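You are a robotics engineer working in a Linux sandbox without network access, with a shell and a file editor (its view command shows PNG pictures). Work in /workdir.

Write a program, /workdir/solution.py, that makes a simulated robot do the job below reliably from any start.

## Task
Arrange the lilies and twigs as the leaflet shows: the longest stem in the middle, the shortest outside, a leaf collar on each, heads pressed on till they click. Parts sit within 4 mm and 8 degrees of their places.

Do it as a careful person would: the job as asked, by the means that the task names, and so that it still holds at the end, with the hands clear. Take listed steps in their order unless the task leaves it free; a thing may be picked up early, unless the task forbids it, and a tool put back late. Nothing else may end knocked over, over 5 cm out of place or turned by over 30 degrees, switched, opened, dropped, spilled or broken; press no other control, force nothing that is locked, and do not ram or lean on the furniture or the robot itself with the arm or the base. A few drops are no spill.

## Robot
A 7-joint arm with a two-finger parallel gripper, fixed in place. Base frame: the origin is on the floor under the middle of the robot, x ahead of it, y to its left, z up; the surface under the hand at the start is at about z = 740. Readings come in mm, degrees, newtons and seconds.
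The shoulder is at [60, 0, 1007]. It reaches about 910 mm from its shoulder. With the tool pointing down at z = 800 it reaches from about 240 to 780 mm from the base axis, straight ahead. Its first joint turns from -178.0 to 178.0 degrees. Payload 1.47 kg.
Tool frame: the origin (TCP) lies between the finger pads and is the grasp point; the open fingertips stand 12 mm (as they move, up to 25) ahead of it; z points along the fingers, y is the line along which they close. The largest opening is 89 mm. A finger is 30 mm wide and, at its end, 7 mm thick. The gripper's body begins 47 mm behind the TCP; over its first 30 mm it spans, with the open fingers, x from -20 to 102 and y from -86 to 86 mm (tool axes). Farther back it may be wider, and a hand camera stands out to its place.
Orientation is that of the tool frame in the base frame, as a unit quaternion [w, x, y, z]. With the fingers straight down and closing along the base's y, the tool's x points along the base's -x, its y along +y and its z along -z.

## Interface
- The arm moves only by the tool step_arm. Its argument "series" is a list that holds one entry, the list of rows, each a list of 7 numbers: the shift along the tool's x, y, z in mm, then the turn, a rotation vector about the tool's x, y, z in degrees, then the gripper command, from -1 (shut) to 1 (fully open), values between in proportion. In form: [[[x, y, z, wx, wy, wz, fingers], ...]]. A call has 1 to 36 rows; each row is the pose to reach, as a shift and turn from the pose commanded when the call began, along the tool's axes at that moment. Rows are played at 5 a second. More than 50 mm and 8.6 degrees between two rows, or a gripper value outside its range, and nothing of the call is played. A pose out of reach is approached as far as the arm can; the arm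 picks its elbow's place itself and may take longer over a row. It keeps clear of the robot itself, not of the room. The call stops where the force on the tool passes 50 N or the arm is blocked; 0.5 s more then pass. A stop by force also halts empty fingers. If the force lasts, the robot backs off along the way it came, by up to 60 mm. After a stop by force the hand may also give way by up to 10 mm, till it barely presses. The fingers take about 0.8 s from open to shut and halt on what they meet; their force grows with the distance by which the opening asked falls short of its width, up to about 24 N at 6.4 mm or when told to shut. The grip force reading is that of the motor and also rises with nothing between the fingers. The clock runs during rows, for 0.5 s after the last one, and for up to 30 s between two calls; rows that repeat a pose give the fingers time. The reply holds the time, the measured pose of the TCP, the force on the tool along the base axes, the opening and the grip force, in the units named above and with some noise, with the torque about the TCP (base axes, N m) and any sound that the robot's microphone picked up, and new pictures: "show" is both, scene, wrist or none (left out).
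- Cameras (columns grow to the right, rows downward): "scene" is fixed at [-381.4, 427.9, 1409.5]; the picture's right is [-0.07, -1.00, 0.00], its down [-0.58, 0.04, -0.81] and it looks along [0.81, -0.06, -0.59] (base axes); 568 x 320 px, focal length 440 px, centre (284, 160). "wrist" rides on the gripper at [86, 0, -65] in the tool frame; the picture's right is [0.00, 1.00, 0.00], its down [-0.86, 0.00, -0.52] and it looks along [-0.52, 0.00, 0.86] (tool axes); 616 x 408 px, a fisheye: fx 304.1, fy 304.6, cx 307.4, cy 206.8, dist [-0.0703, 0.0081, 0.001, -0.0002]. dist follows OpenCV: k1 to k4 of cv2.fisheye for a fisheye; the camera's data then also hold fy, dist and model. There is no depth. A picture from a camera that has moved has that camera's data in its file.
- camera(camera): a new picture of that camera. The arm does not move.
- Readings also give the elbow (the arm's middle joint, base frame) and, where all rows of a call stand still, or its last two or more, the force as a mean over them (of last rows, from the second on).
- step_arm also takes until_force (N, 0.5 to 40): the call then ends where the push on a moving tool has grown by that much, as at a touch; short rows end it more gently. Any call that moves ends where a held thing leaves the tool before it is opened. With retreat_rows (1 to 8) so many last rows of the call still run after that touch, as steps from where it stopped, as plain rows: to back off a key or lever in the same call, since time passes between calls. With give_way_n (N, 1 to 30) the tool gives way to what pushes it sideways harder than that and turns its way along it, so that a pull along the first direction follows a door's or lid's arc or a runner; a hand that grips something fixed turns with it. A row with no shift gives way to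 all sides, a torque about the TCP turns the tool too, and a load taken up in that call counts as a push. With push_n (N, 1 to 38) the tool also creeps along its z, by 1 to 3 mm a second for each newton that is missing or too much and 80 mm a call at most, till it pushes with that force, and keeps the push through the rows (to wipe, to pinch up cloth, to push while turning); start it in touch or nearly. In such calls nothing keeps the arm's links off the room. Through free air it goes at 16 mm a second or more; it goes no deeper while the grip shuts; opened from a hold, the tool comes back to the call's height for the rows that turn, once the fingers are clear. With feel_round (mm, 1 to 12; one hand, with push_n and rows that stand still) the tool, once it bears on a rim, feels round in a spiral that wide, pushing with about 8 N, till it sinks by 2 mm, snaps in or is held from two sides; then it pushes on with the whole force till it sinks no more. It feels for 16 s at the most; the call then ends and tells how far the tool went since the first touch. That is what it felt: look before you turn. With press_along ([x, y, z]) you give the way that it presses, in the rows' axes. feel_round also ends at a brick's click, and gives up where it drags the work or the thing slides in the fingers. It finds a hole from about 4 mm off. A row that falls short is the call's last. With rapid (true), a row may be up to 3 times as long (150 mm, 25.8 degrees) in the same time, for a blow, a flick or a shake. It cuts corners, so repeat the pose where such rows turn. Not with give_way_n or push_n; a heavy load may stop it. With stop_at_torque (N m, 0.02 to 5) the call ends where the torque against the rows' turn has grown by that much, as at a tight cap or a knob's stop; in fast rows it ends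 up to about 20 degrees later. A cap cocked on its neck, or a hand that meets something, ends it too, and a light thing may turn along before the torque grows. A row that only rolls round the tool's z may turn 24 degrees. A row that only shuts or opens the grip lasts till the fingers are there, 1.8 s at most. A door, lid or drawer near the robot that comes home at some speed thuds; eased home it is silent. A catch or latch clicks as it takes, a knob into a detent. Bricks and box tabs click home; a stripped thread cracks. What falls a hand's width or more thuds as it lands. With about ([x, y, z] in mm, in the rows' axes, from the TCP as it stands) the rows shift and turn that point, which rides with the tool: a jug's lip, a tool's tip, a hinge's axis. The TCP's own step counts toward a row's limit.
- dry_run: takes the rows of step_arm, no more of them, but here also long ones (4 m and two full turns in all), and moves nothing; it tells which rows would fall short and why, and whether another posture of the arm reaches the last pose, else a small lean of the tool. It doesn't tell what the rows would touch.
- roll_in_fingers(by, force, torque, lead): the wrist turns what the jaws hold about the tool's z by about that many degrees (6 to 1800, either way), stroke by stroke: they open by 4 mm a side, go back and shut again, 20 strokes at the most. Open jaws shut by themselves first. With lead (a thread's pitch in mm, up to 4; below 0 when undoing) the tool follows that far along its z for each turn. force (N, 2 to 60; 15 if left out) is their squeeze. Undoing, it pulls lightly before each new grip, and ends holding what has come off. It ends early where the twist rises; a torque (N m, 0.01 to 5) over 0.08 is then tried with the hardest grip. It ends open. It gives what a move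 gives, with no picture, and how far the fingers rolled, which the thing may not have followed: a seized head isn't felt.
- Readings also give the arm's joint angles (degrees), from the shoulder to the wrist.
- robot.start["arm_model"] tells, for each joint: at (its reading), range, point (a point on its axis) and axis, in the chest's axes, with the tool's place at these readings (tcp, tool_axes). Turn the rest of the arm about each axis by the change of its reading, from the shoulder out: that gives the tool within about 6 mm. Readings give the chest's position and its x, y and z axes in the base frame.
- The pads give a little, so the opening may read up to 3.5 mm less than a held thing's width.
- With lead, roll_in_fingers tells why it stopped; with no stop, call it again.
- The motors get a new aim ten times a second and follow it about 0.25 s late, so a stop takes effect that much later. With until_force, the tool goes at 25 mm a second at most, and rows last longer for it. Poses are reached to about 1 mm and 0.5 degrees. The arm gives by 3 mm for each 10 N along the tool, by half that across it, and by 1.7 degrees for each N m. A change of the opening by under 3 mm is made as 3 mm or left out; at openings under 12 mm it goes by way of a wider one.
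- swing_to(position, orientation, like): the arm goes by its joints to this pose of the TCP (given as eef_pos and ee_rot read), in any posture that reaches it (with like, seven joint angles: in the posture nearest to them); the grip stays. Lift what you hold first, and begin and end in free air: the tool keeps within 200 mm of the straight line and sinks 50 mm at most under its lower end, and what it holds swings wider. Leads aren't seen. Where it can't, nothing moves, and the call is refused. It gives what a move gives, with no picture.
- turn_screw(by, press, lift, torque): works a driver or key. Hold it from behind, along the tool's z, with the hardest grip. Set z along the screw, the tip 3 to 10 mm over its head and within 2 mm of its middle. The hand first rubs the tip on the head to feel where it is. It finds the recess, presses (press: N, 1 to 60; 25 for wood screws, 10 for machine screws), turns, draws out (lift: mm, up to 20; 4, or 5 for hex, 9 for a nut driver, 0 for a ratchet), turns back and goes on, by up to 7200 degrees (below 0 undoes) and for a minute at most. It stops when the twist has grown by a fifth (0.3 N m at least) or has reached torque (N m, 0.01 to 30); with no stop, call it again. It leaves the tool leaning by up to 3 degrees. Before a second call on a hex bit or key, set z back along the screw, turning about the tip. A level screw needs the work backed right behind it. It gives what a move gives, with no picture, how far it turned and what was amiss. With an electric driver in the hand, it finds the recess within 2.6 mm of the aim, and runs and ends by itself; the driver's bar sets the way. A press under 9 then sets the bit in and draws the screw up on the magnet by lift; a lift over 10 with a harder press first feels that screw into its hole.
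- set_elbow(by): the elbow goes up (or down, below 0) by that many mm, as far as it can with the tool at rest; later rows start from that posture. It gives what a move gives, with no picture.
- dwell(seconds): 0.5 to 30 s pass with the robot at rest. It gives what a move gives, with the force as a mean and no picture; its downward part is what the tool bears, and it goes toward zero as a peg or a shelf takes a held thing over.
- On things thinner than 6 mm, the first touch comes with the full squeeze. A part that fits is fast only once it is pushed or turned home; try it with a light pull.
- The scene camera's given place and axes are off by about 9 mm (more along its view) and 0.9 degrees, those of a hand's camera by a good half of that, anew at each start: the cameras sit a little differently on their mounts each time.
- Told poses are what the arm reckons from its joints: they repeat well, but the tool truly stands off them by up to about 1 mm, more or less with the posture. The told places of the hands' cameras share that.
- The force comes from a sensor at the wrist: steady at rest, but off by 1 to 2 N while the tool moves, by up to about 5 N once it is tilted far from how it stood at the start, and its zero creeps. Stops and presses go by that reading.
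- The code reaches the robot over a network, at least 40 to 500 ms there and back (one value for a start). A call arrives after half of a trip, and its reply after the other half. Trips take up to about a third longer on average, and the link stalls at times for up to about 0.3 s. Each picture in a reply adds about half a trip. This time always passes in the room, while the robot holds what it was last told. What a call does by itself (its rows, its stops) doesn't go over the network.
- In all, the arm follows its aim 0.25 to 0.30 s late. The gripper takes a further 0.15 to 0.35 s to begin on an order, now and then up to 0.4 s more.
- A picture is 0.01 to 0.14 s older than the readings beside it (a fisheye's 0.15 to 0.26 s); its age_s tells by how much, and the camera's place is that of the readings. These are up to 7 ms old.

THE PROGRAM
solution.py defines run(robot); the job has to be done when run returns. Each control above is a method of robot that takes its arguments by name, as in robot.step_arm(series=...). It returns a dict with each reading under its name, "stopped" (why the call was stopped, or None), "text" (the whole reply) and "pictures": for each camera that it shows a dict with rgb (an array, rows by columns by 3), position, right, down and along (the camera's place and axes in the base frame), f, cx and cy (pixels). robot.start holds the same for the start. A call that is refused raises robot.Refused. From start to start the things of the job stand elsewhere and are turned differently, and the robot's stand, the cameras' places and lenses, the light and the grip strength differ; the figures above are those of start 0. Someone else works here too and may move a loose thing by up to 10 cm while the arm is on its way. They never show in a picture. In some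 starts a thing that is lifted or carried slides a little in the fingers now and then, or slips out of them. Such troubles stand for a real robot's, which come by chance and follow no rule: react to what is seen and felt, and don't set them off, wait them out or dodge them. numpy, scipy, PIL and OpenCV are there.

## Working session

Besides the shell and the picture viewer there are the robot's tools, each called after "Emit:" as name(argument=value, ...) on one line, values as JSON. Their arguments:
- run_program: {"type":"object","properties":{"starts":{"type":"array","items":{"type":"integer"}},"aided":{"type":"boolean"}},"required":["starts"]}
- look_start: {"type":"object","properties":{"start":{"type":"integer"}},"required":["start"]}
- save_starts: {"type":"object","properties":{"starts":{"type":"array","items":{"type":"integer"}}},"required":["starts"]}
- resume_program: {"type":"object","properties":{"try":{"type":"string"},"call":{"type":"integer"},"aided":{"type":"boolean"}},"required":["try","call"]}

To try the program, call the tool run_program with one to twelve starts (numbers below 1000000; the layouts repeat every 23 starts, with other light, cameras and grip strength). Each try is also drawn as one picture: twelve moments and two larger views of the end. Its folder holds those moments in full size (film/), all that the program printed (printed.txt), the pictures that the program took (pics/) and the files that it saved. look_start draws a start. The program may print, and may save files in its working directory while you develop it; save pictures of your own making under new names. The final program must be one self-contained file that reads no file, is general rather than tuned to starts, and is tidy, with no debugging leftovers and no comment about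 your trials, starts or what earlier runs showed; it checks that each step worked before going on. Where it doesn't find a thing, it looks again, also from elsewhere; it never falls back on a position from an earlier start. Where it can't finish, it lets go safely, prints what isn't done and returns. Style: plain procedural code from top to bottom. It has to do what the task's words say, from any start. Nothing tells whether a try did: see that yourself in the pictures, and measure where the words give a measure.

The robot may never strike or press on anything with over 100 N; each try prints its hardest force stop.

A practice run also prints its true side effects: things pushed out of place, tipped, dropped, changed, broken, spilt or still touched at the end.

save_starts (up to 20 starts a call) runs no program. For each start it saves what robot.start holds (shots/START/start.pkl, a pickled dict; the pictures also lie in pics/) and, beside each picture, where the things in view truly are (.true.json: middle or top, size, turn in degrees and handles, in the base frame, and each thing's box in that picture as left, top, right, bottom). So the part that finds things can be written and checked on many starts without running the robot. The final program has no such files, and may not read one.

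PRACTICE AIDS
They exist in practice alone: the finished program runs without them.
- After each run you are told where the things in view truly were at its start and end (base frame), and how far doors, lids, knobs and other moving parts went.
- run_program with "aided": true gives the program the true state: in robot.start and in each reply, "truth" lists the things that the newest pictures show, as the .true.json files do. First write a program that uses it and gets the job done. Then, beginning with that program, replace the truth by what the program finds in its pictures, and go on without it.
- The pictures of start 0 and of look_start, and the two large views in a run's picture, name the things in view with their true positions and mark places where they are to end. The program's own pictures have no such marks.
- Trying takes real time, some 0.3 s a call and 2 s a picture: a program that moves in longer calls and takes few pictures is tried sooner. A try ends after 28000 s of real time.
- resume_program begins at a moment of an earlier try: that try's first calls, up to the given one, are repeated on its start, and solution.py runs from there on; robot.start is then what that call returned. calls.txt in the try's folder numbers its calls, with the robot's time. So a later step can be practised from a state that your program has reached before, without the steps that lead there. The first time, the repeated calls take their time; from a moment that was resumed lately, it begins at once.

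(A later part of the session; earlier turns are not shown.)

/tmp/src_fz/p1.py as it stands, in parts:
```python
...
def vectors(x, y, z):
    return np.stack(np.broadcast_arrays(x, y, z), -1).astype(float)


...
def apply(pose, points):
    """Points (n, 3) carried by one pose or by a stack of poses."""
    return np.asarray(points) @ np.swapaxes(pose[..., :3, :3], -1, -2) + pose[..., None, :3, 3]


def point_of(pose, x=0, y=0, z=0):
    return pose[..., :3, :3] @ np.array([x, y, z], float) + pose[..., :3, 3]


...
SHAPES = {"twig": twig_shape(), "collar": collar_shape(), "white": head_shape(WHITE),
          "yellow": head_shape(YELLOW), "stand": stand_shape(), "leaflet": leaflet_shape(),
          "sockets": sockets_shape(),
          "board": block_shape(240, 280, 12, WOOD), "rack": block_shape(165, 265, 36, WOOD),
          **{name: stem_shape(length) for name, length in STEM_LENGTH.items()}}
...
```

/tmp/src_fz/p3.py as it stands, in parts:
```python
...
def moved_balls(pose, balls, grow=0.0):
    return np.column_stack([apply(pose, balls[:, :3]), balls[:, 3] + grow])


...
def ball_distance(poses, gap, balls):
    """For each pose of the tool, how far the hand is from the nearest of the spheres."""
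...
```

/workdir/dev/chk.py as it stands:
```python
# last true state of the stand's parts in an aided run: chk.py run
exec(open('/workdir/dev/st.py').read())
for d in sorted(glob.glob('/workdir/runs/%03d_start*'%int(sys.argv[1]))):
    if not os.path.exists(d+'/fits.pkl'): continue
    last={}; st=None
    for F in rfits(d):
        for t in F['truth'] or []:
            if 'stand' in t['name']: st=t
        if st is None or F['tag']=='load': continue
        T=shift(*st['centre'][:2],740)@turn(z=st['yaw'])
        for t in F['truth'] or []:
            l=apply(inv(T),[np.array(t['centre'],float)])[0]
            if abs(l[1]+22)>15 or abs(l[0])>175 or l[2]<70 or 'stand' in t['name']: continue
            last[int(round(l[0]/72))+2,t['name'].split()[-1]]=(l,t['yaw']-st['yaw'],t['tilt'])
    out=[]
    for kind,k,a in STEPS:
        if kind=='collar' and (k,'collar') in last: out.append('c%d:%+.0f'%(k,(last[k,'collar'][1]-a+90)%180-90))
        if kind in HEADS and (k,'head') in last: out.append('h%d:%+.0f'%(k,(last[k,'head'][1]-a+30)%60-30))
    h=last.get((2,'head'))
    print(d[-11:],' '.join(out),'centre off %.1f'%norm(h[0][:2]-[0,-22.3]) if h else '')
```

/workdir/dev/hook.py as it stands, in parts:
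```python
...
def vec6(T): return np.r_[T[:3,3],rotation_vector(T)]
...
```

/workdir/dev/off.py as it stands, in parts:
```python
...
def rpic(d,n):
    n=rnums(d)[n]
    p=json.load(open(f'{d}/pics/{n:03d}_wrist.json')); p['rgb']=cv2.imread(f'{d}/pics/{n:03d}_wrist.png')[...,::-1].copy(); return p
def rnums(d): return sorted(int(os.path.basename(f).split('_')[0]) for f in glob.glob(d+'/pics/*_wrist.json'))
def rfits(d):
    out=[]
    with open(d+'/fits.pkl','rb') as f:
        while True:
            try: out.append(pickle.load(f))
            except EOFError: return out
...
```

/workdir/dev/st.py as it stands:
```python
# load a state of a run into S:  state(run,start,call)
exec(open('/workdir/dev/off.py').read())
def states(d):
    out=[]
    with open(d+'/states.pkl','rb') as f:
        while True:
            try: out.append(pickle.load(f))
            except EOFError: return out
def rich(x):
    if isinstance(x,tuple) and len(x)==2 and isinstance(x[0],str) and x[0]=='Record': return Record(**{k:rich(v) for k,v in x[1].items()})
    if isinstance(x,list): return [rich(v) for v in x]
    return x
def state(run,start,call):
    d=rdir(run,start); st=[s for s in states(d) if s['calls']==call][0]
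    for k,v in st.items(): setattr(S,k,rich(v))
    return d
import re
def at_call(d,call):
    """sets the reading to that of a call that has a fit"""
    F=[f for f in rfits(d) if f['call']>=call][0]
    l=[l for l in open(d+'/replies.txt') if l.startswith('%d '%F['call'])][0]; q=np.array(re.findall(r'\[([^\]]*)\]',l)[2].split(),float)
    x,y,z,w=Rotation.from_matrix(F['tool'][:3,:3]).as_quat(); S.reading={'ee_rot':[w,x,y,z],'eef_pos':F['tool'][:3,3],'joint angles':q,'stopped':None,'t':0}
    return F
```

Emit:
run_program(starts=[53,54,55,57,58,59], aided=true)

```text
start 53: the program ran to its end; ended at 1958 s after 726 calls; force stops 0; side effects: none; picture: runs/029_start53/film.png
truly, at the start (base frame, mm): wooden flower stand middle [484.0, -197.0, 773.0], turned -91.0 degrees; short green stem middle [442.0, 217.0, 796.0], turned -111.0 degrees; green leaf collar middle [379.0, -356.0, 755.0], turned -57.0 degrees; medium green stem middle [498.0, 195.0, 808.0], turned -111.0 degrees; green leaf collar middle [344.0, -293.0, 755.0], turned -1.0 degrees; long green stem middle [476.0, 139.0, 821.0], turned -111.0 degrees; green leaf collar middle [425.0, -459.0, 767.0], turned 171.0 degrees; medium green stem middle [398.0, 105.0, 808.0], turned -111.0 degrees; green leaf collar middle [326.0, -491.0, 755.0], turned -43.0 degrees; short green stem middle [420.0, 161.0, 796.0], turned -111.0 degrees; green leaf collar middle [636.0, -426.0, 755.0], turned -26.0 degrees; brown willow twig middle [563.0, 151.0, 852.0], turned -111.0 degrees; brown willow twig middle [530.0, 67.0, 852.0], turned -111.0 degrees; brown willow twig middle [637.0, 122.0, 852.0], turned -111.0 degrees; brown willow twig middle [604.0, 39.0, 852.0], turned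 -111.0 degrees; white lily head middle [339.0, -692.0, 755.0], turned 1.0 degrees
truly, at the end (base frame, mm): wooden flower stand middle [485.0, -197.0, 773.0], turned -91.0 degrees; short green stem middle [464.0, -58.0, 827.0], turned -126.0 degrees; green leaf collar middle [459.0, -339.0, 840.0], turned -141.0 degrees; medium green stem middle [463.0, -125.0, 840.0], turned -146.0 degrees; green leaf collar middle [462.0, -272.0, 866.0], turned 156.0 degrees; long green stem middle [461.0, -195.0, 853.0], turned -127.0 degrees; green leaf collar middle [463.0, -122.0, 866.0], turned -159.0 degrees; medium green stem middle [461.0, -269.0, 840.0], turned 163.0 degrees; green leaf collar middle [461.0, -194.0, 891.0], turned 170.0 degrees; short green stem middle [460.0, -336.0, 827.0], turned -150.0 degrees; green leaf collar middle [464.0, -55.0, 840.0], turned 149.0 degrees; brown willow twig middle [526.0, -315.0, 882.0], turned 110.0 degrees; brown willow twig middle [530.0, -158.0, 883.0], turned -57.0 degrees; brown willow twig middle [529.0, -237.0, 883.0], turned -59.0 degrees; brown willow twig middle [530.0, -81.0, 882.0], turned -102.0 degrees; white lily head middle [464.0, -43.0, 895.0], turned -149.0 degrees
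All twigs, stems, collars and heads are in place.

start 54: the program ran to its end; ended at 2580 s after 847 calls; force stops 3, the hardest at 81 N; side effects: none; picture: runs/029_start54/film.png
truly, at the start (base frame, mm): wooden flower stand middle [439.0, 297.0, 773.0], turned -142.0 degrees; short green stem middle [159.0, 422.0, 796.0], turned -40.0 degrees; green leaf collar middle [501.0, 80.0, 755.0], turned 53.0 degrees; medium green stem middle [198.0, 468.0, 808.0], turned -40.0 degrees; green leaf collar middle [549.0, 81.0, 747.0], turned 52.0 degrees; long green stem middle [244.0, 430.0, 821.0], turned -40.0 degrees; green leaf collar middle [721.0, -99.0, 767.0], turned -46.0 degrees; medium green stem middle [251.0, 345.0, 808.0], turned -40.0 degrees; green leaf collar middle [425.0, 40.0, 755.0], turned -44.0 degrees; short green stem middle [205.0, 384.0, 796.0], turned -40.0 degrees; green leaf collar middle [690.0, -24.0, 767.0], turned -134.0 degrees; brown willow twig middle [259.0, 516.0, 852.0], turned -40.0 degrees; brown willow twig middle [329.0, 458.0, 852.0], turned -40.0 degrees; brown willow twig middle [310.0, 577.0, 852.0], turned -40.0 degrees; brown willow twig middle [380.0, 519.0, 852.0], turned -40.0 degrees; white lily head middle [833.0, 40.0, 767.0], turned -43.0 degrees
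truly, at the end (base frame, mm): wooden flower stand middle [446.0, 281.0, 773.0], turned -143.0 degrees; short green stem middle [544.0, 382.0, 827.0], turned -86.0 degrees; green leaf collar middle [372.0, 254.0, 866.0], turned 101.0 degrees; medium green stem middle [491.0, 342.0, 840.0], turned -87.0 degrees; green leaf collar middle [435.0, 296.0, 891.0], turned -43.0 degrees; long green stem middle [434.0, 297.0, 853.0], turned -87.0 degrees; green leaf collar middle [319.0, 215.0, 840.0], turned 155.0 degrees; medium green stem middle [375.0, 256.0, 840.0], turned -44.0 degrees; green leaf collar middle [493.0, 344.0, 866.0], turned 151.0 degrees; short green stem middle [321.0, 216.0, 827.0], turned -66.0 degrees; green leaf collar middle [547.0, 383.0, 840.0], turned -92.0 degrees; brown willow twig middle [418.0, 147.0, 768.0], turned 8.0 degrees; brown willow twig middle [506.0, 271.0, 883.0], turned -42.0 degrees; brown willow twig middle [425.0, 449.0, 747.0], turned -41.0 degrees; brown willow twig middle [566.0, 316.0, 882.0], turned -20.0 degrees; white lily head middle [556.0, 391.0, 895.0], turned 91.0 degrees
Giving up: the twig slipped out of the fingers.
Not done: the twig at socket 8.
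Not done: the twig at socket 9.

start 55: the program ran to its end; ended at 2301 s after 927 calls; force stops 0; side effects: none; picture: runs/029_start55/film.png
truly, at the start (base frame, mm): wooden flower stand middle [388.0, -160.0, 773.0], turned -116.0 degrees; short green stem middle [423.0, 175.0, 796.0], turned -90.0 degrees; green leaf collar middle [218.0, -497.0, 755.0], turned 154.0 degrees; medium green stem middle [483.0, 175.0, 808.0], turned -90.0 degrees; green leaf collar middle [320.0, -600.0, 767.0], turned -84.0 degrees; long green stem middle [483.0, 115.0, 821.0], turned -90.0 degrees; green leaf collar middle [609.0, -503.0, 755.0], turned -55.0 degrees; medium green stem middle [423.0, 55.0, 808.0], turned -90.0 degrees; green leaf collar middle [616.0, -159.0, 755.0], turned 102.0 degrees; short green stem middle [423.0, 115.0, 796.0], turned -90.0 degrees; green leaf collar middle [407.0, -375.0, 767.0], turned -162.0 degrees; brown willow twig middle [559.0, 158.0, 852.0], turned -90.0 degrees; brown willow twig middle [560.0, 68.0, 852.0], turned -90.0 degrees; brown willow twig middle [639.0, 159.0, 852.0], turned -90.0 degrees; brown willow twig middle [639.0, 69.0, 852.0], turned -90.0 degrees; white lily head middle [528.0, -563.0, 766.0], turned 94.0 degrees
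truly, at the end (base frame, mm): wooden flower stand middle [388.0, -160.0, 773.0], turned -116.0 degrees; green leaf collar middle [305.0, -278.0, 840.0], turned 7.0 degrees; green leaf collar middle [430.0, -22.0, 840.0], turned 119.0 degrees; long green stem middle [368.0, -150.0, 853.0], turned -127.0 degrees; green leaf collar middle [400.0, -82.0, 866.0], turned 180.0 degrees; green leaf collar middle [367.0, -150.0, 891.0], turned 144.0 degrees; green leaf collar middle [334.0, -219.0, 866.0], turned -50.0 degrees; brown willow twig middle [376.0, -285.0, 882.0], turned -82.0 degrees; brown willow twig middle [446.0, -143.0, 883.0], turned -55.0 degrees; brown willow twig middle [409.0, -216.0, 883.0], turned -70.0 degrees; brown willow twig middle [479.0, -74.0, 882.0], turned -38.0 degrees; white lily head middle [300.0, -289.0, 895.0], turned -177.0 degrees; yellow lily head middle [331.0, -225.0, 921.0], turned 124.0 degrees; white lily head middle [436.0, -12.0, 895.0], turned -55.0 degrees; yellow lily head middle [403.0, -75.0, 921.0], turned 123.0 degrees; white lily head middle [367.0, -149.0, 947.0], turned 121.0 degrees
All twigs, stems, collars and heads are in place.

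start 57: the program ran to its end; ended at 1666 s after 616 calls; force stops 0; side effects: none; picture: runs/029_start57/film.png
truly, at the start (base frame, mm): wooden flower stand middle [529.0, -153.0, 773.0], turned -101.0 degrees; short green stem middle [350.0, 273.0, 796.0], turned -97.0 degrees; green leaf collar middle [346.0, -223.0, 755.0], turned 147.0 degrees; medium green stem middle [410.0, 266.0, 808.0], turned -97.0 degrees; green leaf collar middle [362.0, -148.0, 755.0], turned 24.0 degrees; long green stem middle [402.0, 206.0, 821.0], turned -97.0 degrees; green leaf collar middle [374.0, -312.0, 755.0], turned 28.0 degrees; medium green stem middle [335.0, 154.0, 808.0], turned -97.0 degrees; green leaf collar middle [344.0, -400.0, 767.0], turned -122.0 degrees; short green stem middle [343.0, 214.0, 796.0], turned -97.0 degrees; green leaf collar middle [436.0, -479.0, 767.0], turned 165.0 degrees; brown willow twig middle [483.0, 240.0, 852.0], turned -97.0 degrees; brown willow twig middle [472.0, 151.0, 852.0], turned -97.0 degrees; brown willow twig middle [562.0, 230.0, 852.0], turned -97.0 degrees; brown willow twig middle [551.0, 141.0, 852.0], turned -97.0 degrees; white lily head middle [660.0, -542.0, 755.0], turned -165.0 degrees
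truly, at the end (base frame, mm): wooden flower stand middle [529.0, -153.0, 773.0], turned -101.0 degrees; green leaf collar middle [507.0, -148.0, 891.0], turned 158.0 degrees; medium green stem middle [521.0, -78.0, 840.0], turned -137.0 degrees; green leaf collar middle [522.0, -74.0, 866.0], turned -165.0 degrees; long green stem middle [507.0, -148.0, 853.0], turned -140.0 degrees; green leaf collar middle [479.0, -288.0, 840.0], turned 22.0 degrees; medium green stem middle [493.0, -219.0, 840.0], turned -23.0 degrees; green leaf collar middle [491.0, -223.0, 866.0], turned 147.0 degrees; green leaf collar middle [536.0, -9.0, 840.0], turned -45.0 degrees; brown willow twig middle [549.0, -276.0, 882.0], turned -68.0 degrees; brown willow twig middle [565.0, -200.0, 883.0], turned -48.0 degrees; brown willow twig middle [581.0, -121.0, 883.0], turned -50.0 degrees; brown willow twig middle [595.0, -47.0, 882.0], turned -39.0 degrees; white lily head middle [538.0, 2.0, 895.0], turned -101.0 degrees; yellow lily head middle [491.0, -229.0, 921.0], turned 18.0 degrees; white lily head middle [507.0, -147.0, 947.0], turned 17.0 degrees
All twigs, stems, collars and heads are in place.

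start 58: the program ran to its end; ended at 1840 s after 691 calls; force stops 0; side effects: none; picture: runs/029_start58/film.png
truly, at the start (base frame, mm): wooden flower stand middle [500.0, 193.0, 773.0], turned -93.0 degrees; short green stem middle [354.0, 525.0, 796.0], turned -71.0 degrees; green leaf collar middle [374.0, 184.0, 755.0], turned 146.0 degrees; medium green stem middle [411.0, 544.0, 808.0], turned -71.0 degrees; green leaf collar middle [441.0, -358.0, 755.0], turned 157.0 degrees; long green stem middle [430.0, 487.0, 821.0], turned -71.0 degrees; green leaf collar middle [485.0, -135.0, 767.0], turned -94.0 degrees; medium green stem middle [393.0, 411.0, 808.0], turned -71.0 degrees; green leaf collar middle [659.0, -220.0, 755.0], turned 103.0 degrees; short green stem middle [374.0, 468.0, 796.0], turned -71.0 degrees; green leaf collar middle [602.0, 99.0, 755.0], turned 113.0 degrees; brown willow twig middle [489.0, 553.0, 852.0], turned -71.0 degrees; brown willow twig middle [518.0, 467.0, 852.0], turned -71.0 degrees; brown willow twig middle [564.0, 578.0, 852.0], turned -71.0 degrees; brown willow twig middle [593.0, 493.0, 852.0], turned -71.0 degrees; white lily head middle [534.0, -243.0, 767.0], turned -59.0 degrees
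truly, at the end (base frame, mm): wooden flower stand middle [500.0, 192.0, 773.0], turned -93.0 degrees; green leaf collar middle [473.0, 118.0, 866.0], turned -29.0 degrees; medium green stem middle [473.0, 122.0, 840.0], turned -75.0 degrees; green leaf collar middle [482.0, 270.0, 866.0], turned -157.0 degrees; long green stem middle [477.0, 194.0, 853.0], turned -121.0 degrees; green leaf collar middle [469.0, 52.0, 840.0], turned -151.0 degrees; medium green stem middle [482.0, 266.0, 840.0], turned -61.0 degrees; green leaf collar middle [486.0, 336.0, 840.0], turned -40.0 degrees; green leaf collar middle [477.0, 194.0, 891.0], turned -14.0 degrees; brown willow twig middle [537.0, 73.0, 882.0], turned -33.0 degrees; brown willow twig middle [551.0, 307.0, 882.0], turned 1.0 degrees; brown willow twig middle [541.0, 148.0, 883.0], turned -75.0 degrees; brown willow twig middle [547.0, 228.0, 883.0], turned -59.0 degrees; white lily head middle [487.0, 347.0, 895.0], turned 24.0 degrees; yellow lily head middle [482.0, 276.0, 921.0], turned -97.0 degrees; white lily head middle [477.0, 194.0, 947.0], turned 148.0 degrees
All twigs, stems, collars and heads are in place.

start 59: the program ran to its end; ended at 1505 s after 565 calls; force stops 0; side effects: none; picture: runs/029_start59/film.png
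truly, at the start (base frame, mm): wooden flower stand middle [452.0, -100.0, 773.0], turned -175.0 degrees; short green stem middle [308.0, 206.0, 796.0], turned -88.0 degrees; green leaf collar middle [240.0, -388.0, 755.0], turned 76.0 degrees; medium green stem middle [368.0, 208.0, 808.0], turned -88.0 degrees; green leaf collar middle [476.0, -401.0, 767.0], turned -23.0 degrees; long green stem middle [371.0, 148.0, 821.0], turned -88.0 degrees; green leaf collar middle [443.0, -486.0, 767.0], turned -78.0 degrees; medium green stem middle [313.0, 86.0, 808.0], turned -88.0 degrees; green leaf collar middle [463.0, -632.0, 767.0], turned 98.0 degrees; short green stem middle [311.0, 146.0, 796.0], turned -88.0 degrees; green leaf collar middle [580.0, -279.0, 755.0], turned -77.0 degrees; brown willow twig middle [445.0, 195.0, 852.0], turned -88.0 degrees; brown willow twig middle [449.0, 105.0, 852.0], turned -88.0 degrees; brown willow twig middle [524.0, 198.0, 852.0], turned -88.0 degrees; brown willow twig middle [528.0, 108.0, 852.0], turned -88.0 degrees; white lily head middle [268.0, -519.0, 755.0], turned -25.0 degrees
truly, at the end (base frame, mm): wooden flower stand middle [452.0, -100.0, 773.0], turned -175.0 degrees; green leaf collar middle [374.0, -85.0, 866.0], turned -109.0 degrees; medium green stem middle [521.0, -71.0, 840.0], turned -85.0 degrees; green leaf collar middle [308.0, -90.0, 840.0], turned 130.0 degrees; long green stem middle [449.0, -79.0, 853.0], turned -83.0 degrees; green leaf collar middle [525.0, -71.0, 866.0], turned 119.0 degrees; green leaf collar middle [448.0, -80.0, 891.0], turned -94.0 degrees; green leaf collar middle [591.0, -64.0, 840.0], turned 60.0 degrees; brown willow twig middle [339.0, -154.0, 882.0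], turned -95.0 degrees; brown willow twig middle [497.0, -139.0, 883.0], turned -64.0 degrees; brown willow twig middle [418.0, -148.0, 883.0], turned -73.0 degrees; brown willow twig middle [572.0, -132.0, 882.0], turned -64.0 degrees; white lily head middle [297.0, -92.0, 895.0], turned -117.0 degrees; yellow lily head middle [532.0, -70.0, 921.0], turned -173.0 degrees; white lily head middle [603.0, -63.0, 895.0], turned 65.0 degrees; yellow lily head middle [367.0, -85.0, 921.0], turned -114.0 degrees
All twigs, stems, collars and heads are in place.
```

```bash
cd /workdir; for s in 53 54 55 57 58 59; do echo "--- $s"; ./sm 29 $s | cut -c1-260; done; python dev/chk.py 29; cat fz/a.txt
```

```text
--- 53
world call 30 t 84.4 mount [1.
s0 #30  g56.0
s0 #52  g14.8
s0 #79  g83.7
s16 #508  g56.0 e e
s17 #543  g56.0
s18 #596  g47.9
s18 #618  g56.0 e e e e e
s19 #659 
s19 #676  N-8.0
s19 #680 
s19 #695  N-7.3
s19 #700 
s19 #714  N-7.0
s19 #719 
--- 54
world call 28 t 82.4 mount [1.
s10 #254  g14.0 e [281 None ['heard: thud']]
s13 #337  f f f f f f f g84.0 !the arm did not get where it was sent 
s13 #358  e U
s14 #381  N67.0 N66.9
s14 #398  N5.9 N5.7
s15 #442  !the white head cannot be taken as it lies 
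s15 #448  GONE-white f !the white head has been moved 
s15 #453  g56.0 e e e e e
s18 #559  g56.0 U
s19 #616  !a twig is not in its place 
s3 #631  f f f f ANEW !the twig cannot be taken as it lies 
s2 #639  !no twig can be taken as it lies 
s2 #640  f f f f f f f f f f f U GONE-twig f f f f f f !the twig has been moved 
s2 #657  f f f f f f f f f f f f f f !no twig can be taken as it lies 
s2 #667  f f f f f f f f f f f f f f f f f f f f f f f f f f f f !the twig is not where it was 
s2 #682  f f f f f f g6.0 [702 stopped in row 5: the force on the tool passed its limit at 74 N (the readings are fro] !the arm did not get where it was sent 
s2 #702  [705 stopped in row 6: the force on the tool passed its limit at 81 N (the readings are fro] !the arm did not get where it was sent 
s2 #705  [708 stopped in row 11: the force on the tool passed its limit at 80 N (the readings are fr] !the arm did not get where it was sent 
s2 #708  e
s2 #724  GONE-twig f f f f !the twig has been moved 
s2 #729  U g6.0 e e e e e e e
s2 #774  !there is no free way to the next place 
s2 #774  g6.4 FIX e !a twig is not in its place 
s2 #825  f f f f f f GONE-twig f f f f g5.6 [847 stopped in row 15: the held thing left the tool; the commanded pose is now the measure] !the twig slipped out of the fingers 
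--- 55
world call 35 t 96.5 mount [3.
s0 #35  g49.6
s7 #224  g6.1 e e
s8 #251  g6.1 e e e e e e e e e e e e e !the short stem does not go in 
s8 #308  e e e e e e e e e e e e e !the short stem does not go in 
s8 #354  e e e e e e e e e e e e e !the short stem does not go in 
s8 #400  e e e e e
s8 #426  g6.1 e e e e e e e
s11 #521  g14.4 [535 stopped in row 11: the held thing left the tool; the commanded pose is now the measure] !the leaf collar slipped out of the fingers 
s11 #535  f f f g14.4 U e
s12 #567  g14.1 U U !there is no free way to the next place 
s12 #587  U !there is no free way to the next place 
s12 #593  U !there is no free way to the next place 
s12 #599 
s12 #611  g14.4 U U !there is no free way to the next place 
s12 #628  U U e
s13 #649  f f f f f f f f f f f f f f !the leaf collar is not where it was 
s13 #657  U f f f f f f FIX g0.0 !the fingers did not close on the leaf collar as planned 
s13 #680  GONE-collar f f f f f f f f f !the leaf collar has been moved 
s13 #685  g84.0
s14 #734  g56.0 e e
s15 #764  U g56.0 e e
s17 #828  U g56.0 e e
s18 #861  g48.1
s19 #914 
--- 57
world call 29 t 83.7 mount [5.
s12 #317  U !the arm did not get where it was sent 
s13 #355  N5.9 N6.0
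s16 #450  g56.1 [464 stopped in row 12: the held thing left the tool; the commanded pose is now the measure] !the yellow head slipped out of the fingers 
s16 #464  f g56.1
s17 #520  g33.3
s19 #608 
--- 58
world call 28 t 76.5 mount [-2
s3 #98  g6.8 e e e e e !a twig is not in its place 
s3 #144  f f f f f f f f f ANEW f f f f ANEW !the twig is not where it was 
s3 #158  f U f f f ANEW f f f ANEW !the twig is not where it was 
s3 #176  f f f f f f f f f f f f f f f f f f ANEW f f ANEW g7.2 U e
s3 #218  f f f f f f f f ANEW f f f f f ANEW g5.8 e e e e e e
s7 #338  g6.1 e e e e e
s14 #531  g56.2 e e
s19 #685 
--- 59
world call 28 t 78.1 mount [6.
s0 #28  g48.0
s17 #472  g48.8
s19 #557  U
029_start53 c0:+5 c4:+5 c1:-3 c3:+2 c2:+1 h0:+2 
029_start54 c0:-4 c4:-8 c1:-1 c3:-1 c2:+20 h0:-6 
029_start55 c0:+0 c4:-2 c1:+1 c3:+1 c2:+0 h0:+1 h4:-1 h1:-1 h3:+0 
029_start57 c0:+1 c4:-2 c1:+1 c3:+3 c2:-1 h0:+0 
029_start58 c0:-2 c4:-3 c1:+1 c3:-1 c2:-1 h0:-3 
029_start59 c0:+0 c4:+0 c1:-1 c3:+1 c2:+1 h4:-2 
0:1 OK [0 aside white] {3 drop twig r697 u0.0} {4 drop long r495 u0.0} [18 aside white] {18 drop white r576 u0.3} calls 603 U 4 arm 8 t520
1:1 OK [0 aside yellow] {0 drop twig r491 u-0.0} {4 drop long r427 u0.0} {7 drop short r356 u-0.1} {11 drop collar r430 u1.0} {13 drop collar r704 u0.0} [13 aside collar] calls 654 U 6 arm 25 t445
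2:1 OK [0 aside yellow] {2 drop twig r659 u0.0} {5 drop medium r551 u0.0} {5 drop medium r426 u0.0} {9 drop collar r397 u-1.0} [10 aside collar] {11 drop collar r636 u1.0} [12 aside collar] [12 aside collar] {12 drop collar r622 u-1.0} [12 aside collar] [12 aside collar] [13 aside collar] [13 aside collar] {17 drop yellow r615 u0.3} [18 aside white] calls 827 U 2 arm 6 t602
3:1 OK [0 aside collar] {2 drop twig r775 u0.0} {7 drop short r505 u-0.0} {10 drop collar r721 u-1.0} [13 aside collar] [13 aside collar] {13 drop collar r457 u0.0} [13 aside collar] [15 aside white] [17 aside yellow] [18 aside white] !18 the arm has no room to go on !18 the arm has no room to go on !18 the arm has no room to go on [18 aside white] calls 791 U 8 arm 9 t390
5:1 OK {8 drop short r385 u-0.1} {8 drop short r466 u-0.0} {9 drop collar r698 u0.0} {10 drop collar r660 u1.0} [13 aside collar] {13 drop collar r546 u0.0} [13 aside collar] {13 drop collar r457 u0.0} [13 aside collar] {15 drop white r799 u0.3} [17 aside yellow] [18 aside white] calls 748 U 12 arm -5 t435
6:1 OK [0 aside white] {0 drop collar r734 u1.0} [3 aside twig] [3 aside collar] {3 drop twig r607 u0.0} [3 aside twig] {14 drop white r668 u0.3} calls 675 U 4 arm 2 t218
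7:1 OK [0 aside collar] {0 drop collar r676 u0.0} [0 aside collar] {6 drop medium r450 u0.3} {8 drop short r407 u-0.1} [13 aside white] [13 aside collar] [13 aside collar] {16 drop yellow r743 u0.3} [16 aside yellow] [17 aside yellow] calls 745 U 2 arm 9 t227
```

```bash
cd /workdir && W=190 ./lg 29 54 10 13 | grep -v "^engage" | head -70; sed -n '275,284p;350,360p' runs/029_start54/replies.txt | cut -c1-210
```

```text
=== step 10 [('collar', 4, 125)] call 254 t 695 real 717
plan collar [720.5 -99.5 763.6] n 26 (([12., 14., 15., -4., 1.]), '43+67', ([-3.3, 34.9, -2.3, 92.1, -12.6, 42.2, 49.8]))
plan collar [424.5 40.1 752.1] n 26 (([12., 14., 15., -4., 1.]), '55+69', ([-14.6, 2.6, 13.7, 136.3, 12.3, 52.7, -145.5]))
plan collar [499.9 79.6 752.5] n 22 (([12., 14., 15., -4., 1.]), '70+71', ([47.5, 20.9, -33.6, 116. , 1.3, 59.1, 140.5]))
plan collar [550.6 78.7 747. ] n 0 None
 fit part collar #261 p107 d [0.3 0.1 1.9 0.2 -0.6 0.2] score 0.84 ERR [-0.6 -0.5 1.8] tilt 1/0 yaw 134/-46.0
plan collar [720.4 -99.4 765.5] n 24 (([12., 14., 15., 0., 0.]), '40+75', ([-3.3, 34.7, -2.1, 92.1, -12.2, 42.9, 49.4]))
 fit part collar #264 p108 d [-0.2 0.1 -0.4 -0.2 0.3 0.1] score 0.84 ERR [-0.6 -0.6 1.5] tilt 0/0 yaw 134/-46.0
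plan collar [720.4 -99.6 765.2] n 20 (([12., 14., 15., 0., 1.]), '37+74', ([-3.3, 34.4, -2.2, 92.7, -12.3, 42.2, 49.5]))
gap 14.0 14 [0.9 -0.2 -0.2 0. -0.1 0.1]
 fit load collar #274 p110 d [0.7 -0.4 -0.3 1.4 -0.3 -0.1] score 0.76 0.76 ERR [-0.5 0.1 0.2] tilt 10/11 yaw -18/162.0
 fit stand stand #274 p110 d [2.2 0.3 0. 0. 0. -0.2] score 0.21 0.21 1.56 
 fit placed4 short #274 p110 d [0.9 0.8 0. 1.2 -1.1 -0. ] score 0.71 0.99 ERR [-0.5 -0.1 0.2] tilt 13/13 yaw -22/-62.0
 fit load collar #277 p112 d [-0.2 0.2 0.1 0.4 0.4 -0.3] score 0.79 0.76 ERR [-1.3 0.6 1.1] tilt 12/14 yaw -18/162.0
 fit stand stand #277 p112 d [0.4 -0.1 0. 0. 0. -0.1] score 0.22 0.22 3.09 
 fit placed4 short #277 p112 d [0.7 0.3 0. 0.2 -0.2 0. ] score 0.68 0.88 ERR [-0.5 -0. 0.3] tilt 13/13 yaw -22/-62.0
 call 281 None ['heard: thud']
 fit stand stand #283 p114 d [0.4 0.1 0. 0. 0. -0.1] score 0.20 0.20 1.57 
 fit placed4 collar #283 p114 d [0.9 -0.1 0.6 -0.3 0.7 0.6] score 0.91 0.42 0.56 0.70 ERR [-1.4 -0.4 1. ] tilt 12/12 yaw -17/163.0
=== step 11 [('collar', 1, 115)] call 283 t 786 real 814
plan collar [424.5 40.1 752.1] n 15 (([12., 14., -15., -8., 1.]), '43+22', ([-0.2, 4. , -1.9, 134.4, 12.8, 53.4, 33. ]))
plan collar [499.9 79.6 752.5] n 6 (([12., 14., -15., -8., 1.]), '59+22', ([16.7, 19.2, 0.4, 113.5, -11.2, 60.9, -29.4]))
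plan collar [550.6 78.7 747. ] n 0 None
 fit part collar #288 p116 d [-1.9 0.4 1.5 0.4 0. -0. ] score 0.83 ERR [0.6 -1.5 1.9] tilt 0/0 yaw 136/-44.0
plan collar [425.6 38.5 753.6] n 5 (([12., 14., -15., -8., 1.]), '43+22', ([-0.3, 4.4, -1.8, 133.9, 12.3, 53.8, 33.5]))
 fit part collar #291 p117 d [-0. -0. 0.1 -0.2 -0.2 0. ] score 0.83 ERR [0.6 -1.5 2. ] tilt 0/0 yaw 136/-44.0
plan collar [425.6 38.5 753.7] n 4 (([12., 14., -15., -8., 1.]), '41+22', ([-0.4, 4.5, -1.8, 133.9, 12.6, 53.8, 33.2]))
gap 14.4 14 [-0.2 -0.8 -0.1 -0. 0.2 0. ]
 fit load collar #301 p119 d [0.4 -0.6 -0.5 -0.1 0.2 1.2] score 0.77 0.79 ERR [-1.6 1.8 0.8] tilt 8/8 yaw -26/153.0
 fit stand stand #301 p119 d [-1.9 -0.8 0. 0. 0. 0.3] score 0.25 0.25 2.00 
 fit placed1 medium #301 p119 d [1.4 1. 0. 0.1 -0.9 -0. ] score 0.74 0.92 ERR [-1.3 0.5 0.1] tilt 7/7 yaw -36/-76.0
 fit load collar #304 p121 d [-0.2 -0.3 -0.1 -0.2 0.1 -0.7] score 0.78 0.78 ERR [-1.7 1.6 0.9] tilt 7/8 yaw -27/152.0
 fit stand stand #304 p121 d [-0.1 -0.2 0. 0. 0. 0.1] score 0.27 0.27 4.00 
 fit placed1 medium #304 p121 d [1.1 0.1 0. 0.1 -0.5 0. ] score 0.75 0.94 ERR [-1. 0.4 0.1] tilt 7/7 yaw -36/-76.0
 fit stand stand #310 p123 d [-0.1 -0.1 0. 0. 0. -0. ] score 0.27 0.27 2.00 
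 fit placed1 collar #310 p123 d [0.7 0. 1.3 0.1 1.3 -0.9] score 0.77 0.21 1.27 -0.65 ERR [-0.7 0.4 0.9] tilt 8/7 yaw -27/153.0
=== step 12 [('collar', 3, 65)] call 310 t 867 real 895
plan collar [499.9 79.6 752.5] n 10 (([12., 14., -15., -8., 1.]), '59+27', ([16.7, 19.2, 0.4, 113.5, -11.2, 60.9, -29.4]))
plan collar [550.6 78.7 747. ] n 0 None
 fit part collar #316 p125 d [1.3 -0.4 0. 0.4 -0.9 -0.1] score 0.84 ERR [-0.1 0.2 0.8] tilt 0/0 yaw 53/53.0
plan collar [500.9 80.2 752.5] n 4 (([12., 14., -15., -8., 1.]), '69+22', ([16.2, 18.9, 0.4, 113.9, -10.4, 60.1, -30.2]))
 fit part collar #319 p126 d [-0.1 -0.1 0. -0.1 0.1 -0. ] score 0.85 ERR [-0. 0.1 0.9] tilt 0/0 yaw 53/53.0
plan collar [500.9 80.1 752.6] n 4 (([12., 14., -15., -8., 1.]), '69+22', ([16.3, 19. , 0.4, 113.8, -10.5, 60.2, -30.1]))
gap 14.4 14 [-0.3 0.6 -0.1 -0. -0.1 0.3]
 fit load collar #328 p128 d [0.1 -0.6 -0.3 -0.1 -0.5 -0. ] score 0.72 0.76 ERR [0.8 1.5 0. ] tilt 7/7 yaw 104/103.0
 fit stand stand #328 p128 d [0.6 0.4 0. 0. 0. -0. ] score 0.27 0.27 2.00 
 fit placed3 medium #328 p128 d [1.3 -0.8 0. -1.2 -0.5 0. ] score 0.75 0.94 ERR [-0.1 -0.2 0.1] tilt 7/8 yaw -7/-46.0
 fit load collar #331 p130 d [-0.1 -0.5 -0. -0.6 0.2 -0.7] score 0.75 0.75 ERR [1. 0.9 -0.2] tilt 7/7 yaw 103/104.0
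 fit stand stand #331 p130 d [0.1 -0.2 0. 0. 0. -0. ] score 0.27 0.27 4.00 
 fit placed3 medium #331 p130 d [0.5 -0.6 0. -0.4 -0.3 -0. ] score 0.75 0.94 ERR [-0. -0.3 0.1] tilt 7/8 yaw -7/-46.0
 fit stand stand #337 p132 d [0.1 -0.2 0. 0. 0. 0.1] score 0.26 0.25 2.00 
 fit placed3 collar #337 p132 d [-0.8 0.7 0.3 -0. -1.3 0.3] score 0.86 0.29 0.27 0.68 ERR [-0.3 0. -0.1] tilt 7/8 yaw 105/105.0
=== step 13 [('collar', 2, 80)] call 337 t 941 real 965
plan collar [550.6 78.7 747. ] n 0 None
plan collar [550.6 78.7 747. ] n 26 (([28. , 4.5, 0. , -11. , 0. ]), '102+236', ([9. , 10.9, 0.2, 125.7, -5.5, 46.9, 141.3]))
 fit part collar #343 p134 d [-0.5 -0. -0.7 -0.2 0.9 -3.6] score 0.69 ERR [-0.3 -0.5 -0.1] tilt 90/89 yaw -127/55.0
 found collar True [553.6 75.7 748. ] 0.48 [0.2 -0.5 0.9]
 found collar True [538.6 69.7 748. ] 0.42 [-0.1 0.4 0.9]
 found collar True [520.6 63.7 748. ] 0.26 [0.2 0.1 1. ]
 found collar False [553.6 75.7 748. ] 0.69 [-0.8 0.6 0. ]
 found collar False [538.6 69.7 748. ] 0.52 [-0.6 0.3 -0.7]
 found collar False [520.6 63.7 748. ] 0.32 [-0.2 0.3 -0.9]
 found collar False [544.6 72.7 761. ] 0.74 [-0.8 0.6 0. ]
plan collar [551.4 78.5 747. ] n 26 (([28.3, 83.5, 75. , 6. , 2. ]), '131+47', ([12.2, 10.3, 3.1, 132.3, -26.6, 31.9, -105.8]))
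 fit part collar #348 p136 d [-0.5 0.6 1.2 2.1 1.4 -0.3] score 0.81 ERR [-1.2 0.3 0. ] tilt 92/89 yaw -126/55.0
plan collar [550.5 79.4 747.1] n 11 (([28.3, 83.5, 75. , 6. , 2. ]), '108+47', ([13. , 9.4, 2.5, 134.3, -30.9, 29.9, -102.9]))
 fit part collar #351 p137 d [0. 0.2 0.2 -0.2 -0. -0.1] score 0.82 ERR [-1.4 0.4 0.2] tilt 92/89 yaw -126/55.0
plan collar [550.3 79.5 747.4] n 8 (([28.3, 83.5, 75. , 6. , 2. ]), '101+47', ([12.9, 9.3, 2.5, 134.3, -30.4, 29.7, -103.3]))
gap 84.0 83.5 [-0.5 0.1 -0.5 -0.2 0. -0.3]
TROUBLE the arm did not get where it was sent 
274 761.3 [293.6, 183.2, 942.7] [0.3, 0.9, -0.4] 14.0 28.4 [  34.  -34.   -5.  153.   11.   62. -139.] None []
275 763.1 [298.7, 210.4, 947.9] [0.2, 0.8, -0.1] 14.0 28.1 [  37.  -33.   -3.  152.   14.   58. -138.] None []
276 764.7 [308.5, 232.1, 921.9] [0.4, 1.0, -0.3] 14.0 27.7 [  38.  -26.   -2.  151.   15.   51. -137.] None []
277 766.5 [298.3, 195.5, 913.4] [0.3, 0.9, -0.4] 14.0 27.7 [  36.  -32.   -5.  157.   14.   52. -141.] None []
278 769.4 [304.6, 214.8, 910.6] [-0.1, 0.7, -0.6] 14.0 28.0 [  38.  -28.   -4.  155.   15.   50. -140.] None []
279 776.5 [315.1, 222.3, 853.3] [0.0, 0.6, 0.5] 14.0 27.3 [  40.  -18.   -5.  157.   20.   37. -145.] stopped in row 31: the force on the tool changed by as much as was asked; the commanded pose now lies on the
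280 778.5 [315.2, 222.3, 853.4] [0.3, 0.9, 0.0] 24.8 0.1 [  40.  -18.   -5.  157.   20.   37. -145.] None []
281 782.1 [319.9, 206.6, 916.5] [0.2, 1.0, -0.3] 24.8 0.1 [  37.  -27.   -6.  153.   14.   51. -142.] None ['heard: thud']
282 783.8 [328.5, 236.5, 922.8] [0.2, 0.5, -0.3] 24.8 0.1 [  39.  -22.   -4.  148.   16.   50. -140.] None []
283 785.8 [311.1, 177.1, 909.3] [0.2, 0.8, -0.1] 24.8 0.0 [  35.  -32.   -8.  157.   12.   52. -144.] None []
349 996.9 [525.2, 99.7, 825.7] [-0.3, 0.6, 0.1] 24.4 0.1 [-40.  18.  57. 132. -51.  39. -89.] None []
350 999.3 [524.8, 99.6, 825.6] [-0.4, 0.5, 0.0] 88.4 0.1 [-40.  18.  57. 132. -51.  39. -90.] None []
351 1000.7 [531.7, 95.0, 798.8] [-0.3, 0.6, 0.0] 88.4 0.0 [-36.  23.  52. 131. -58.  38. -85.] None []
352 1004.5 [532.9, 93.5, 794.2] [-0.7, 0.5, 0.1] 88.4 0.0 [-36.  24.  51. 130. -59.  38. -84.] None []
353 1007.9 [541.4, 86.5, 757.9] [-0.5, 0.7, 0.3] 88.4 0.1 [-32.  30.  45. 128. -67.  36. -80.] None []
354 1010.4 [541.5, 86.3, 759.4] [-0.6, 0.8, 2.8] 84.0 27.3 [-32.  30.  45. 128. -67.  36. -80.] None []
355 1013.6 [541.2, 86.1, 812.7] [-0.5, 1.0, -0.1] 84.0 28.3 [-39.  22.  54. 129. -55.  39. -89.] None []
356 1019.1 [541.3, 85.6, 962.9] [-0.2, 0.3, -0.2] 84.0 27.1 [ -54.   -8.   68.  125.   -9.   48. -125.] None []
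357 1023.8 [328.2, 381.1, 1136.3] [-0.5, 0.8, 0.0] 84.0 28.0 [-28. -29.  66.  98.  20.  85.  -5.] None []
358 1028.4 [43.0, 378.1, 1259.6] [-0.3, 0.8, 0.1] 84.0 27.6 [ 12. -23.  55.  76.  19. 114. 118.] None []
359 1029.9 [42.4, 378.2, 1265.3] [-0.3, 0.7, -0.2] 84.0 27.7 [ 11. -22.  56.  74.  19. 115. 119.] None []
```

View /workdir/runs/029_start54/film.png

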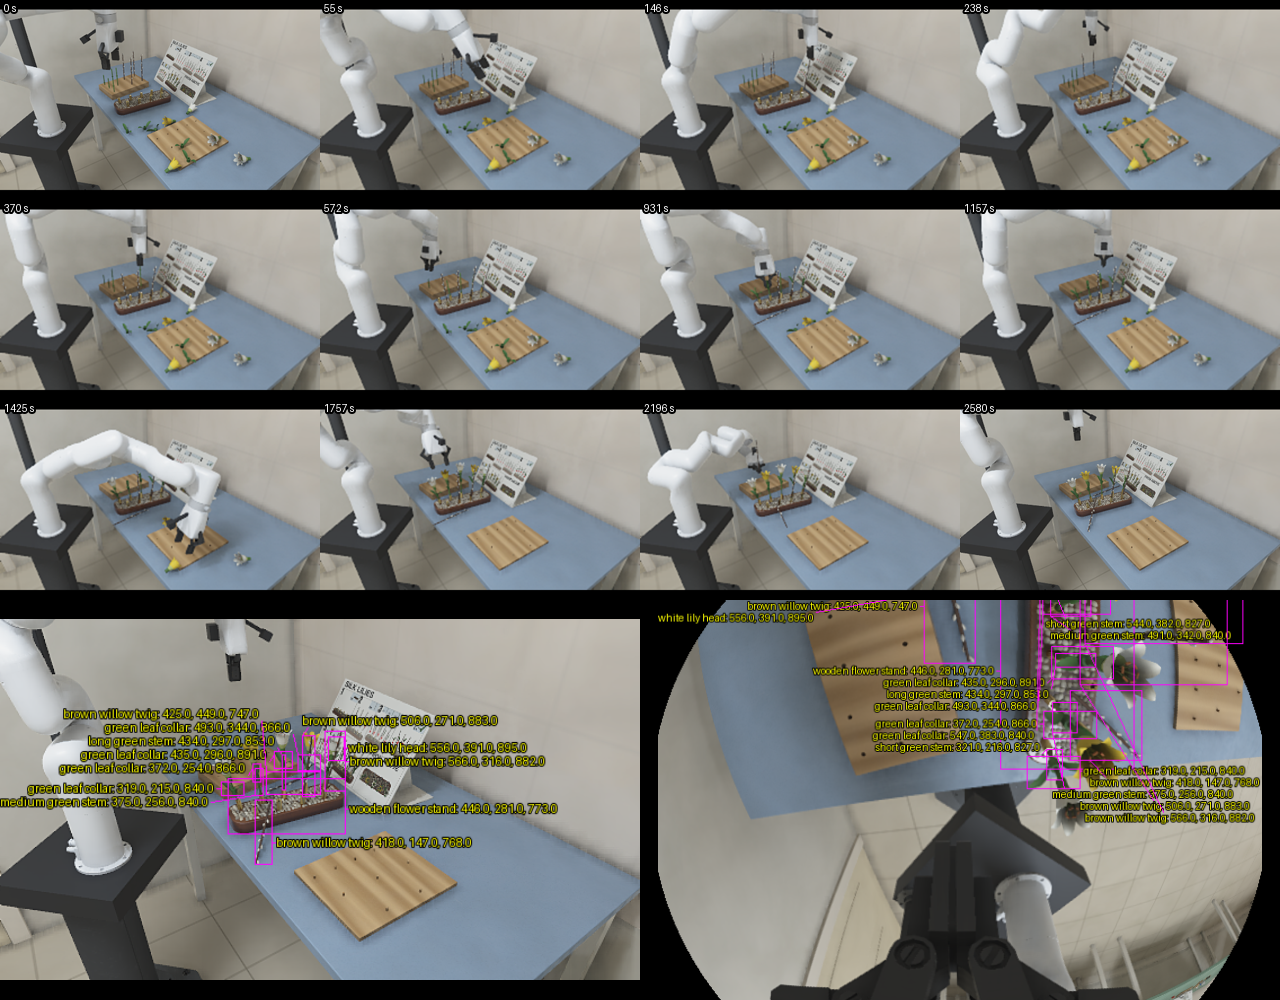

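```bash
cd /workdir && python - <<'EOF'
exec(open('/workdir/dev/st.py').read())
d=state(29,54,254)
FS=rfits(d)
F=[f for f in FS if f['call']==277][-1]
print('hover tool',vec6(F['tool']))
T=F['tool'].copy(); T[:3,3]=[315.2,222.3,853.4]
for k,p,s in F['parts']:
    if k=='twig':
        print(s,'foot',p[:3,3],'axis',p[:3,2],'pts in tool',apply(inv(T)@p,vectors(0,0,[100,150,180,209])).round(0).tolist(), ball_distance(T[None],25,moved_balls(p,SHAPES['twig'].balls)))
for f in FS:
    if f['call'] in (274,277,283,301) and f['tag']=='stand': print(f['call'],[(t['centre'],t['tilt']) for t in f['truth'] if 'twig' in t['name']])
for f in FS:
    if f['kind']=='twig' and f['tag'].startswith('placed') and f['call']<200: print(f['call'],f['tag'],point_of(f['after'],z=106.5),np.degrees(np.arccos(f['after'][2,2])),f['score'])
print(rnums(d)[108:118])
ims=[cv2.resize(rpic(d,n)['rgb'][...,::-1],None,fx=1.1,fy=1.1) for n in range(109,115)]
cv2.imwrite('v/a.png',np.vstack([np.hstack(ims[k:k+2]) for k in (0,2,4)]))
EOF
```

```text
hover tool [ 298.3   195.5   913.4   -23.56 -171.58  -19.37]
0 foot [531.99 335.99 778.56] axis [ 0.22 -0.02  0.98] pts in tool [[-198.0, 176.0, -12.0], [-202.0, 188.0, -61.0], [-205.0, 196.0, -90.0], [-208.0, 203.0, -118.0]] [45.]
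1 foot [480.84 296.05 778.27] axis [ 0.15 -0.08  0.99] pts in tool [[-153.0, 117.0, -20.0], [-155.0, 125.0, -69.0], [-156.0, 130.0, -99.0], [-157.0, 135.0, -127.0]] [45.]
2 foot [428.15 254.59 778.28] axis [ 0.04 -0.17  0.98] pts in tool [[-105.0, 52.0, -27.0], [-103.0, 55.0, -77.0], [-102.0, 56.0, -107.0], [-100.0, 58.0, -136.0]] [45.]
3 foot [376.13 214.01 778.52] axis [-0.02 -0.22  0.98] pts in tool [[-62.0, -7.0, -33.0], [-57.0, -8.0, -83.0], [-55.0, -8.0, -113.0], [-52.0, -8.0, -142.0]] [6.01]
274 [([376.0, 190.0, 882.0], 13), ([499.0, 288.0, 883.0], 10), ([434.0, 237.0, 883.0], 10), ([558.0, 336.0, 882.0], 13)]
277 [([376.0, 190.0, 882.0], 13), ([499.0, 288.0, 883.0], 10), ([434.0, 237.0, 883.0], 10), ([558.0, 336.0, 882.0], 13)]
283 [([411.0, 160.0, 746.0], 88), ([499.0, 288.0, 883.0], 10), ([434.0, 237.0, 883.0], 10), ([558.0, 336.0, 882.0], 13)]
301 [([411.0, 160.0, 746.0], 88), ([499.0, 288.0, 883.0], 10), ([434.0, 237.0, 883.0], 10), ([558.0, 336.0, 882.0], 13)]
51 placed5 [558.45 334.9  882.4 ] 12.837224564753416 (np.float64(0.4378113456000482), np.float64(0.9960474308300395))
73 placed6 [500.   287.8  883.23] 9.761501899743084 (np.float64(0.4111839639044356), np.float64(0.9961685823754789))
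95 placed7 [434.56 236.52 883.19] 9.938754161557572 (np.float64(0.49840975054064574), np.float64(0.9959183673469387))
118 placed8 [376.32 189.88 882.46] 12.588187689966148 (np.float64(0.5294613536068131), np.float64(0.9960474308300395))
[308, 318, 319, 321, 322, 327, 328, 333, 334, 337]
```

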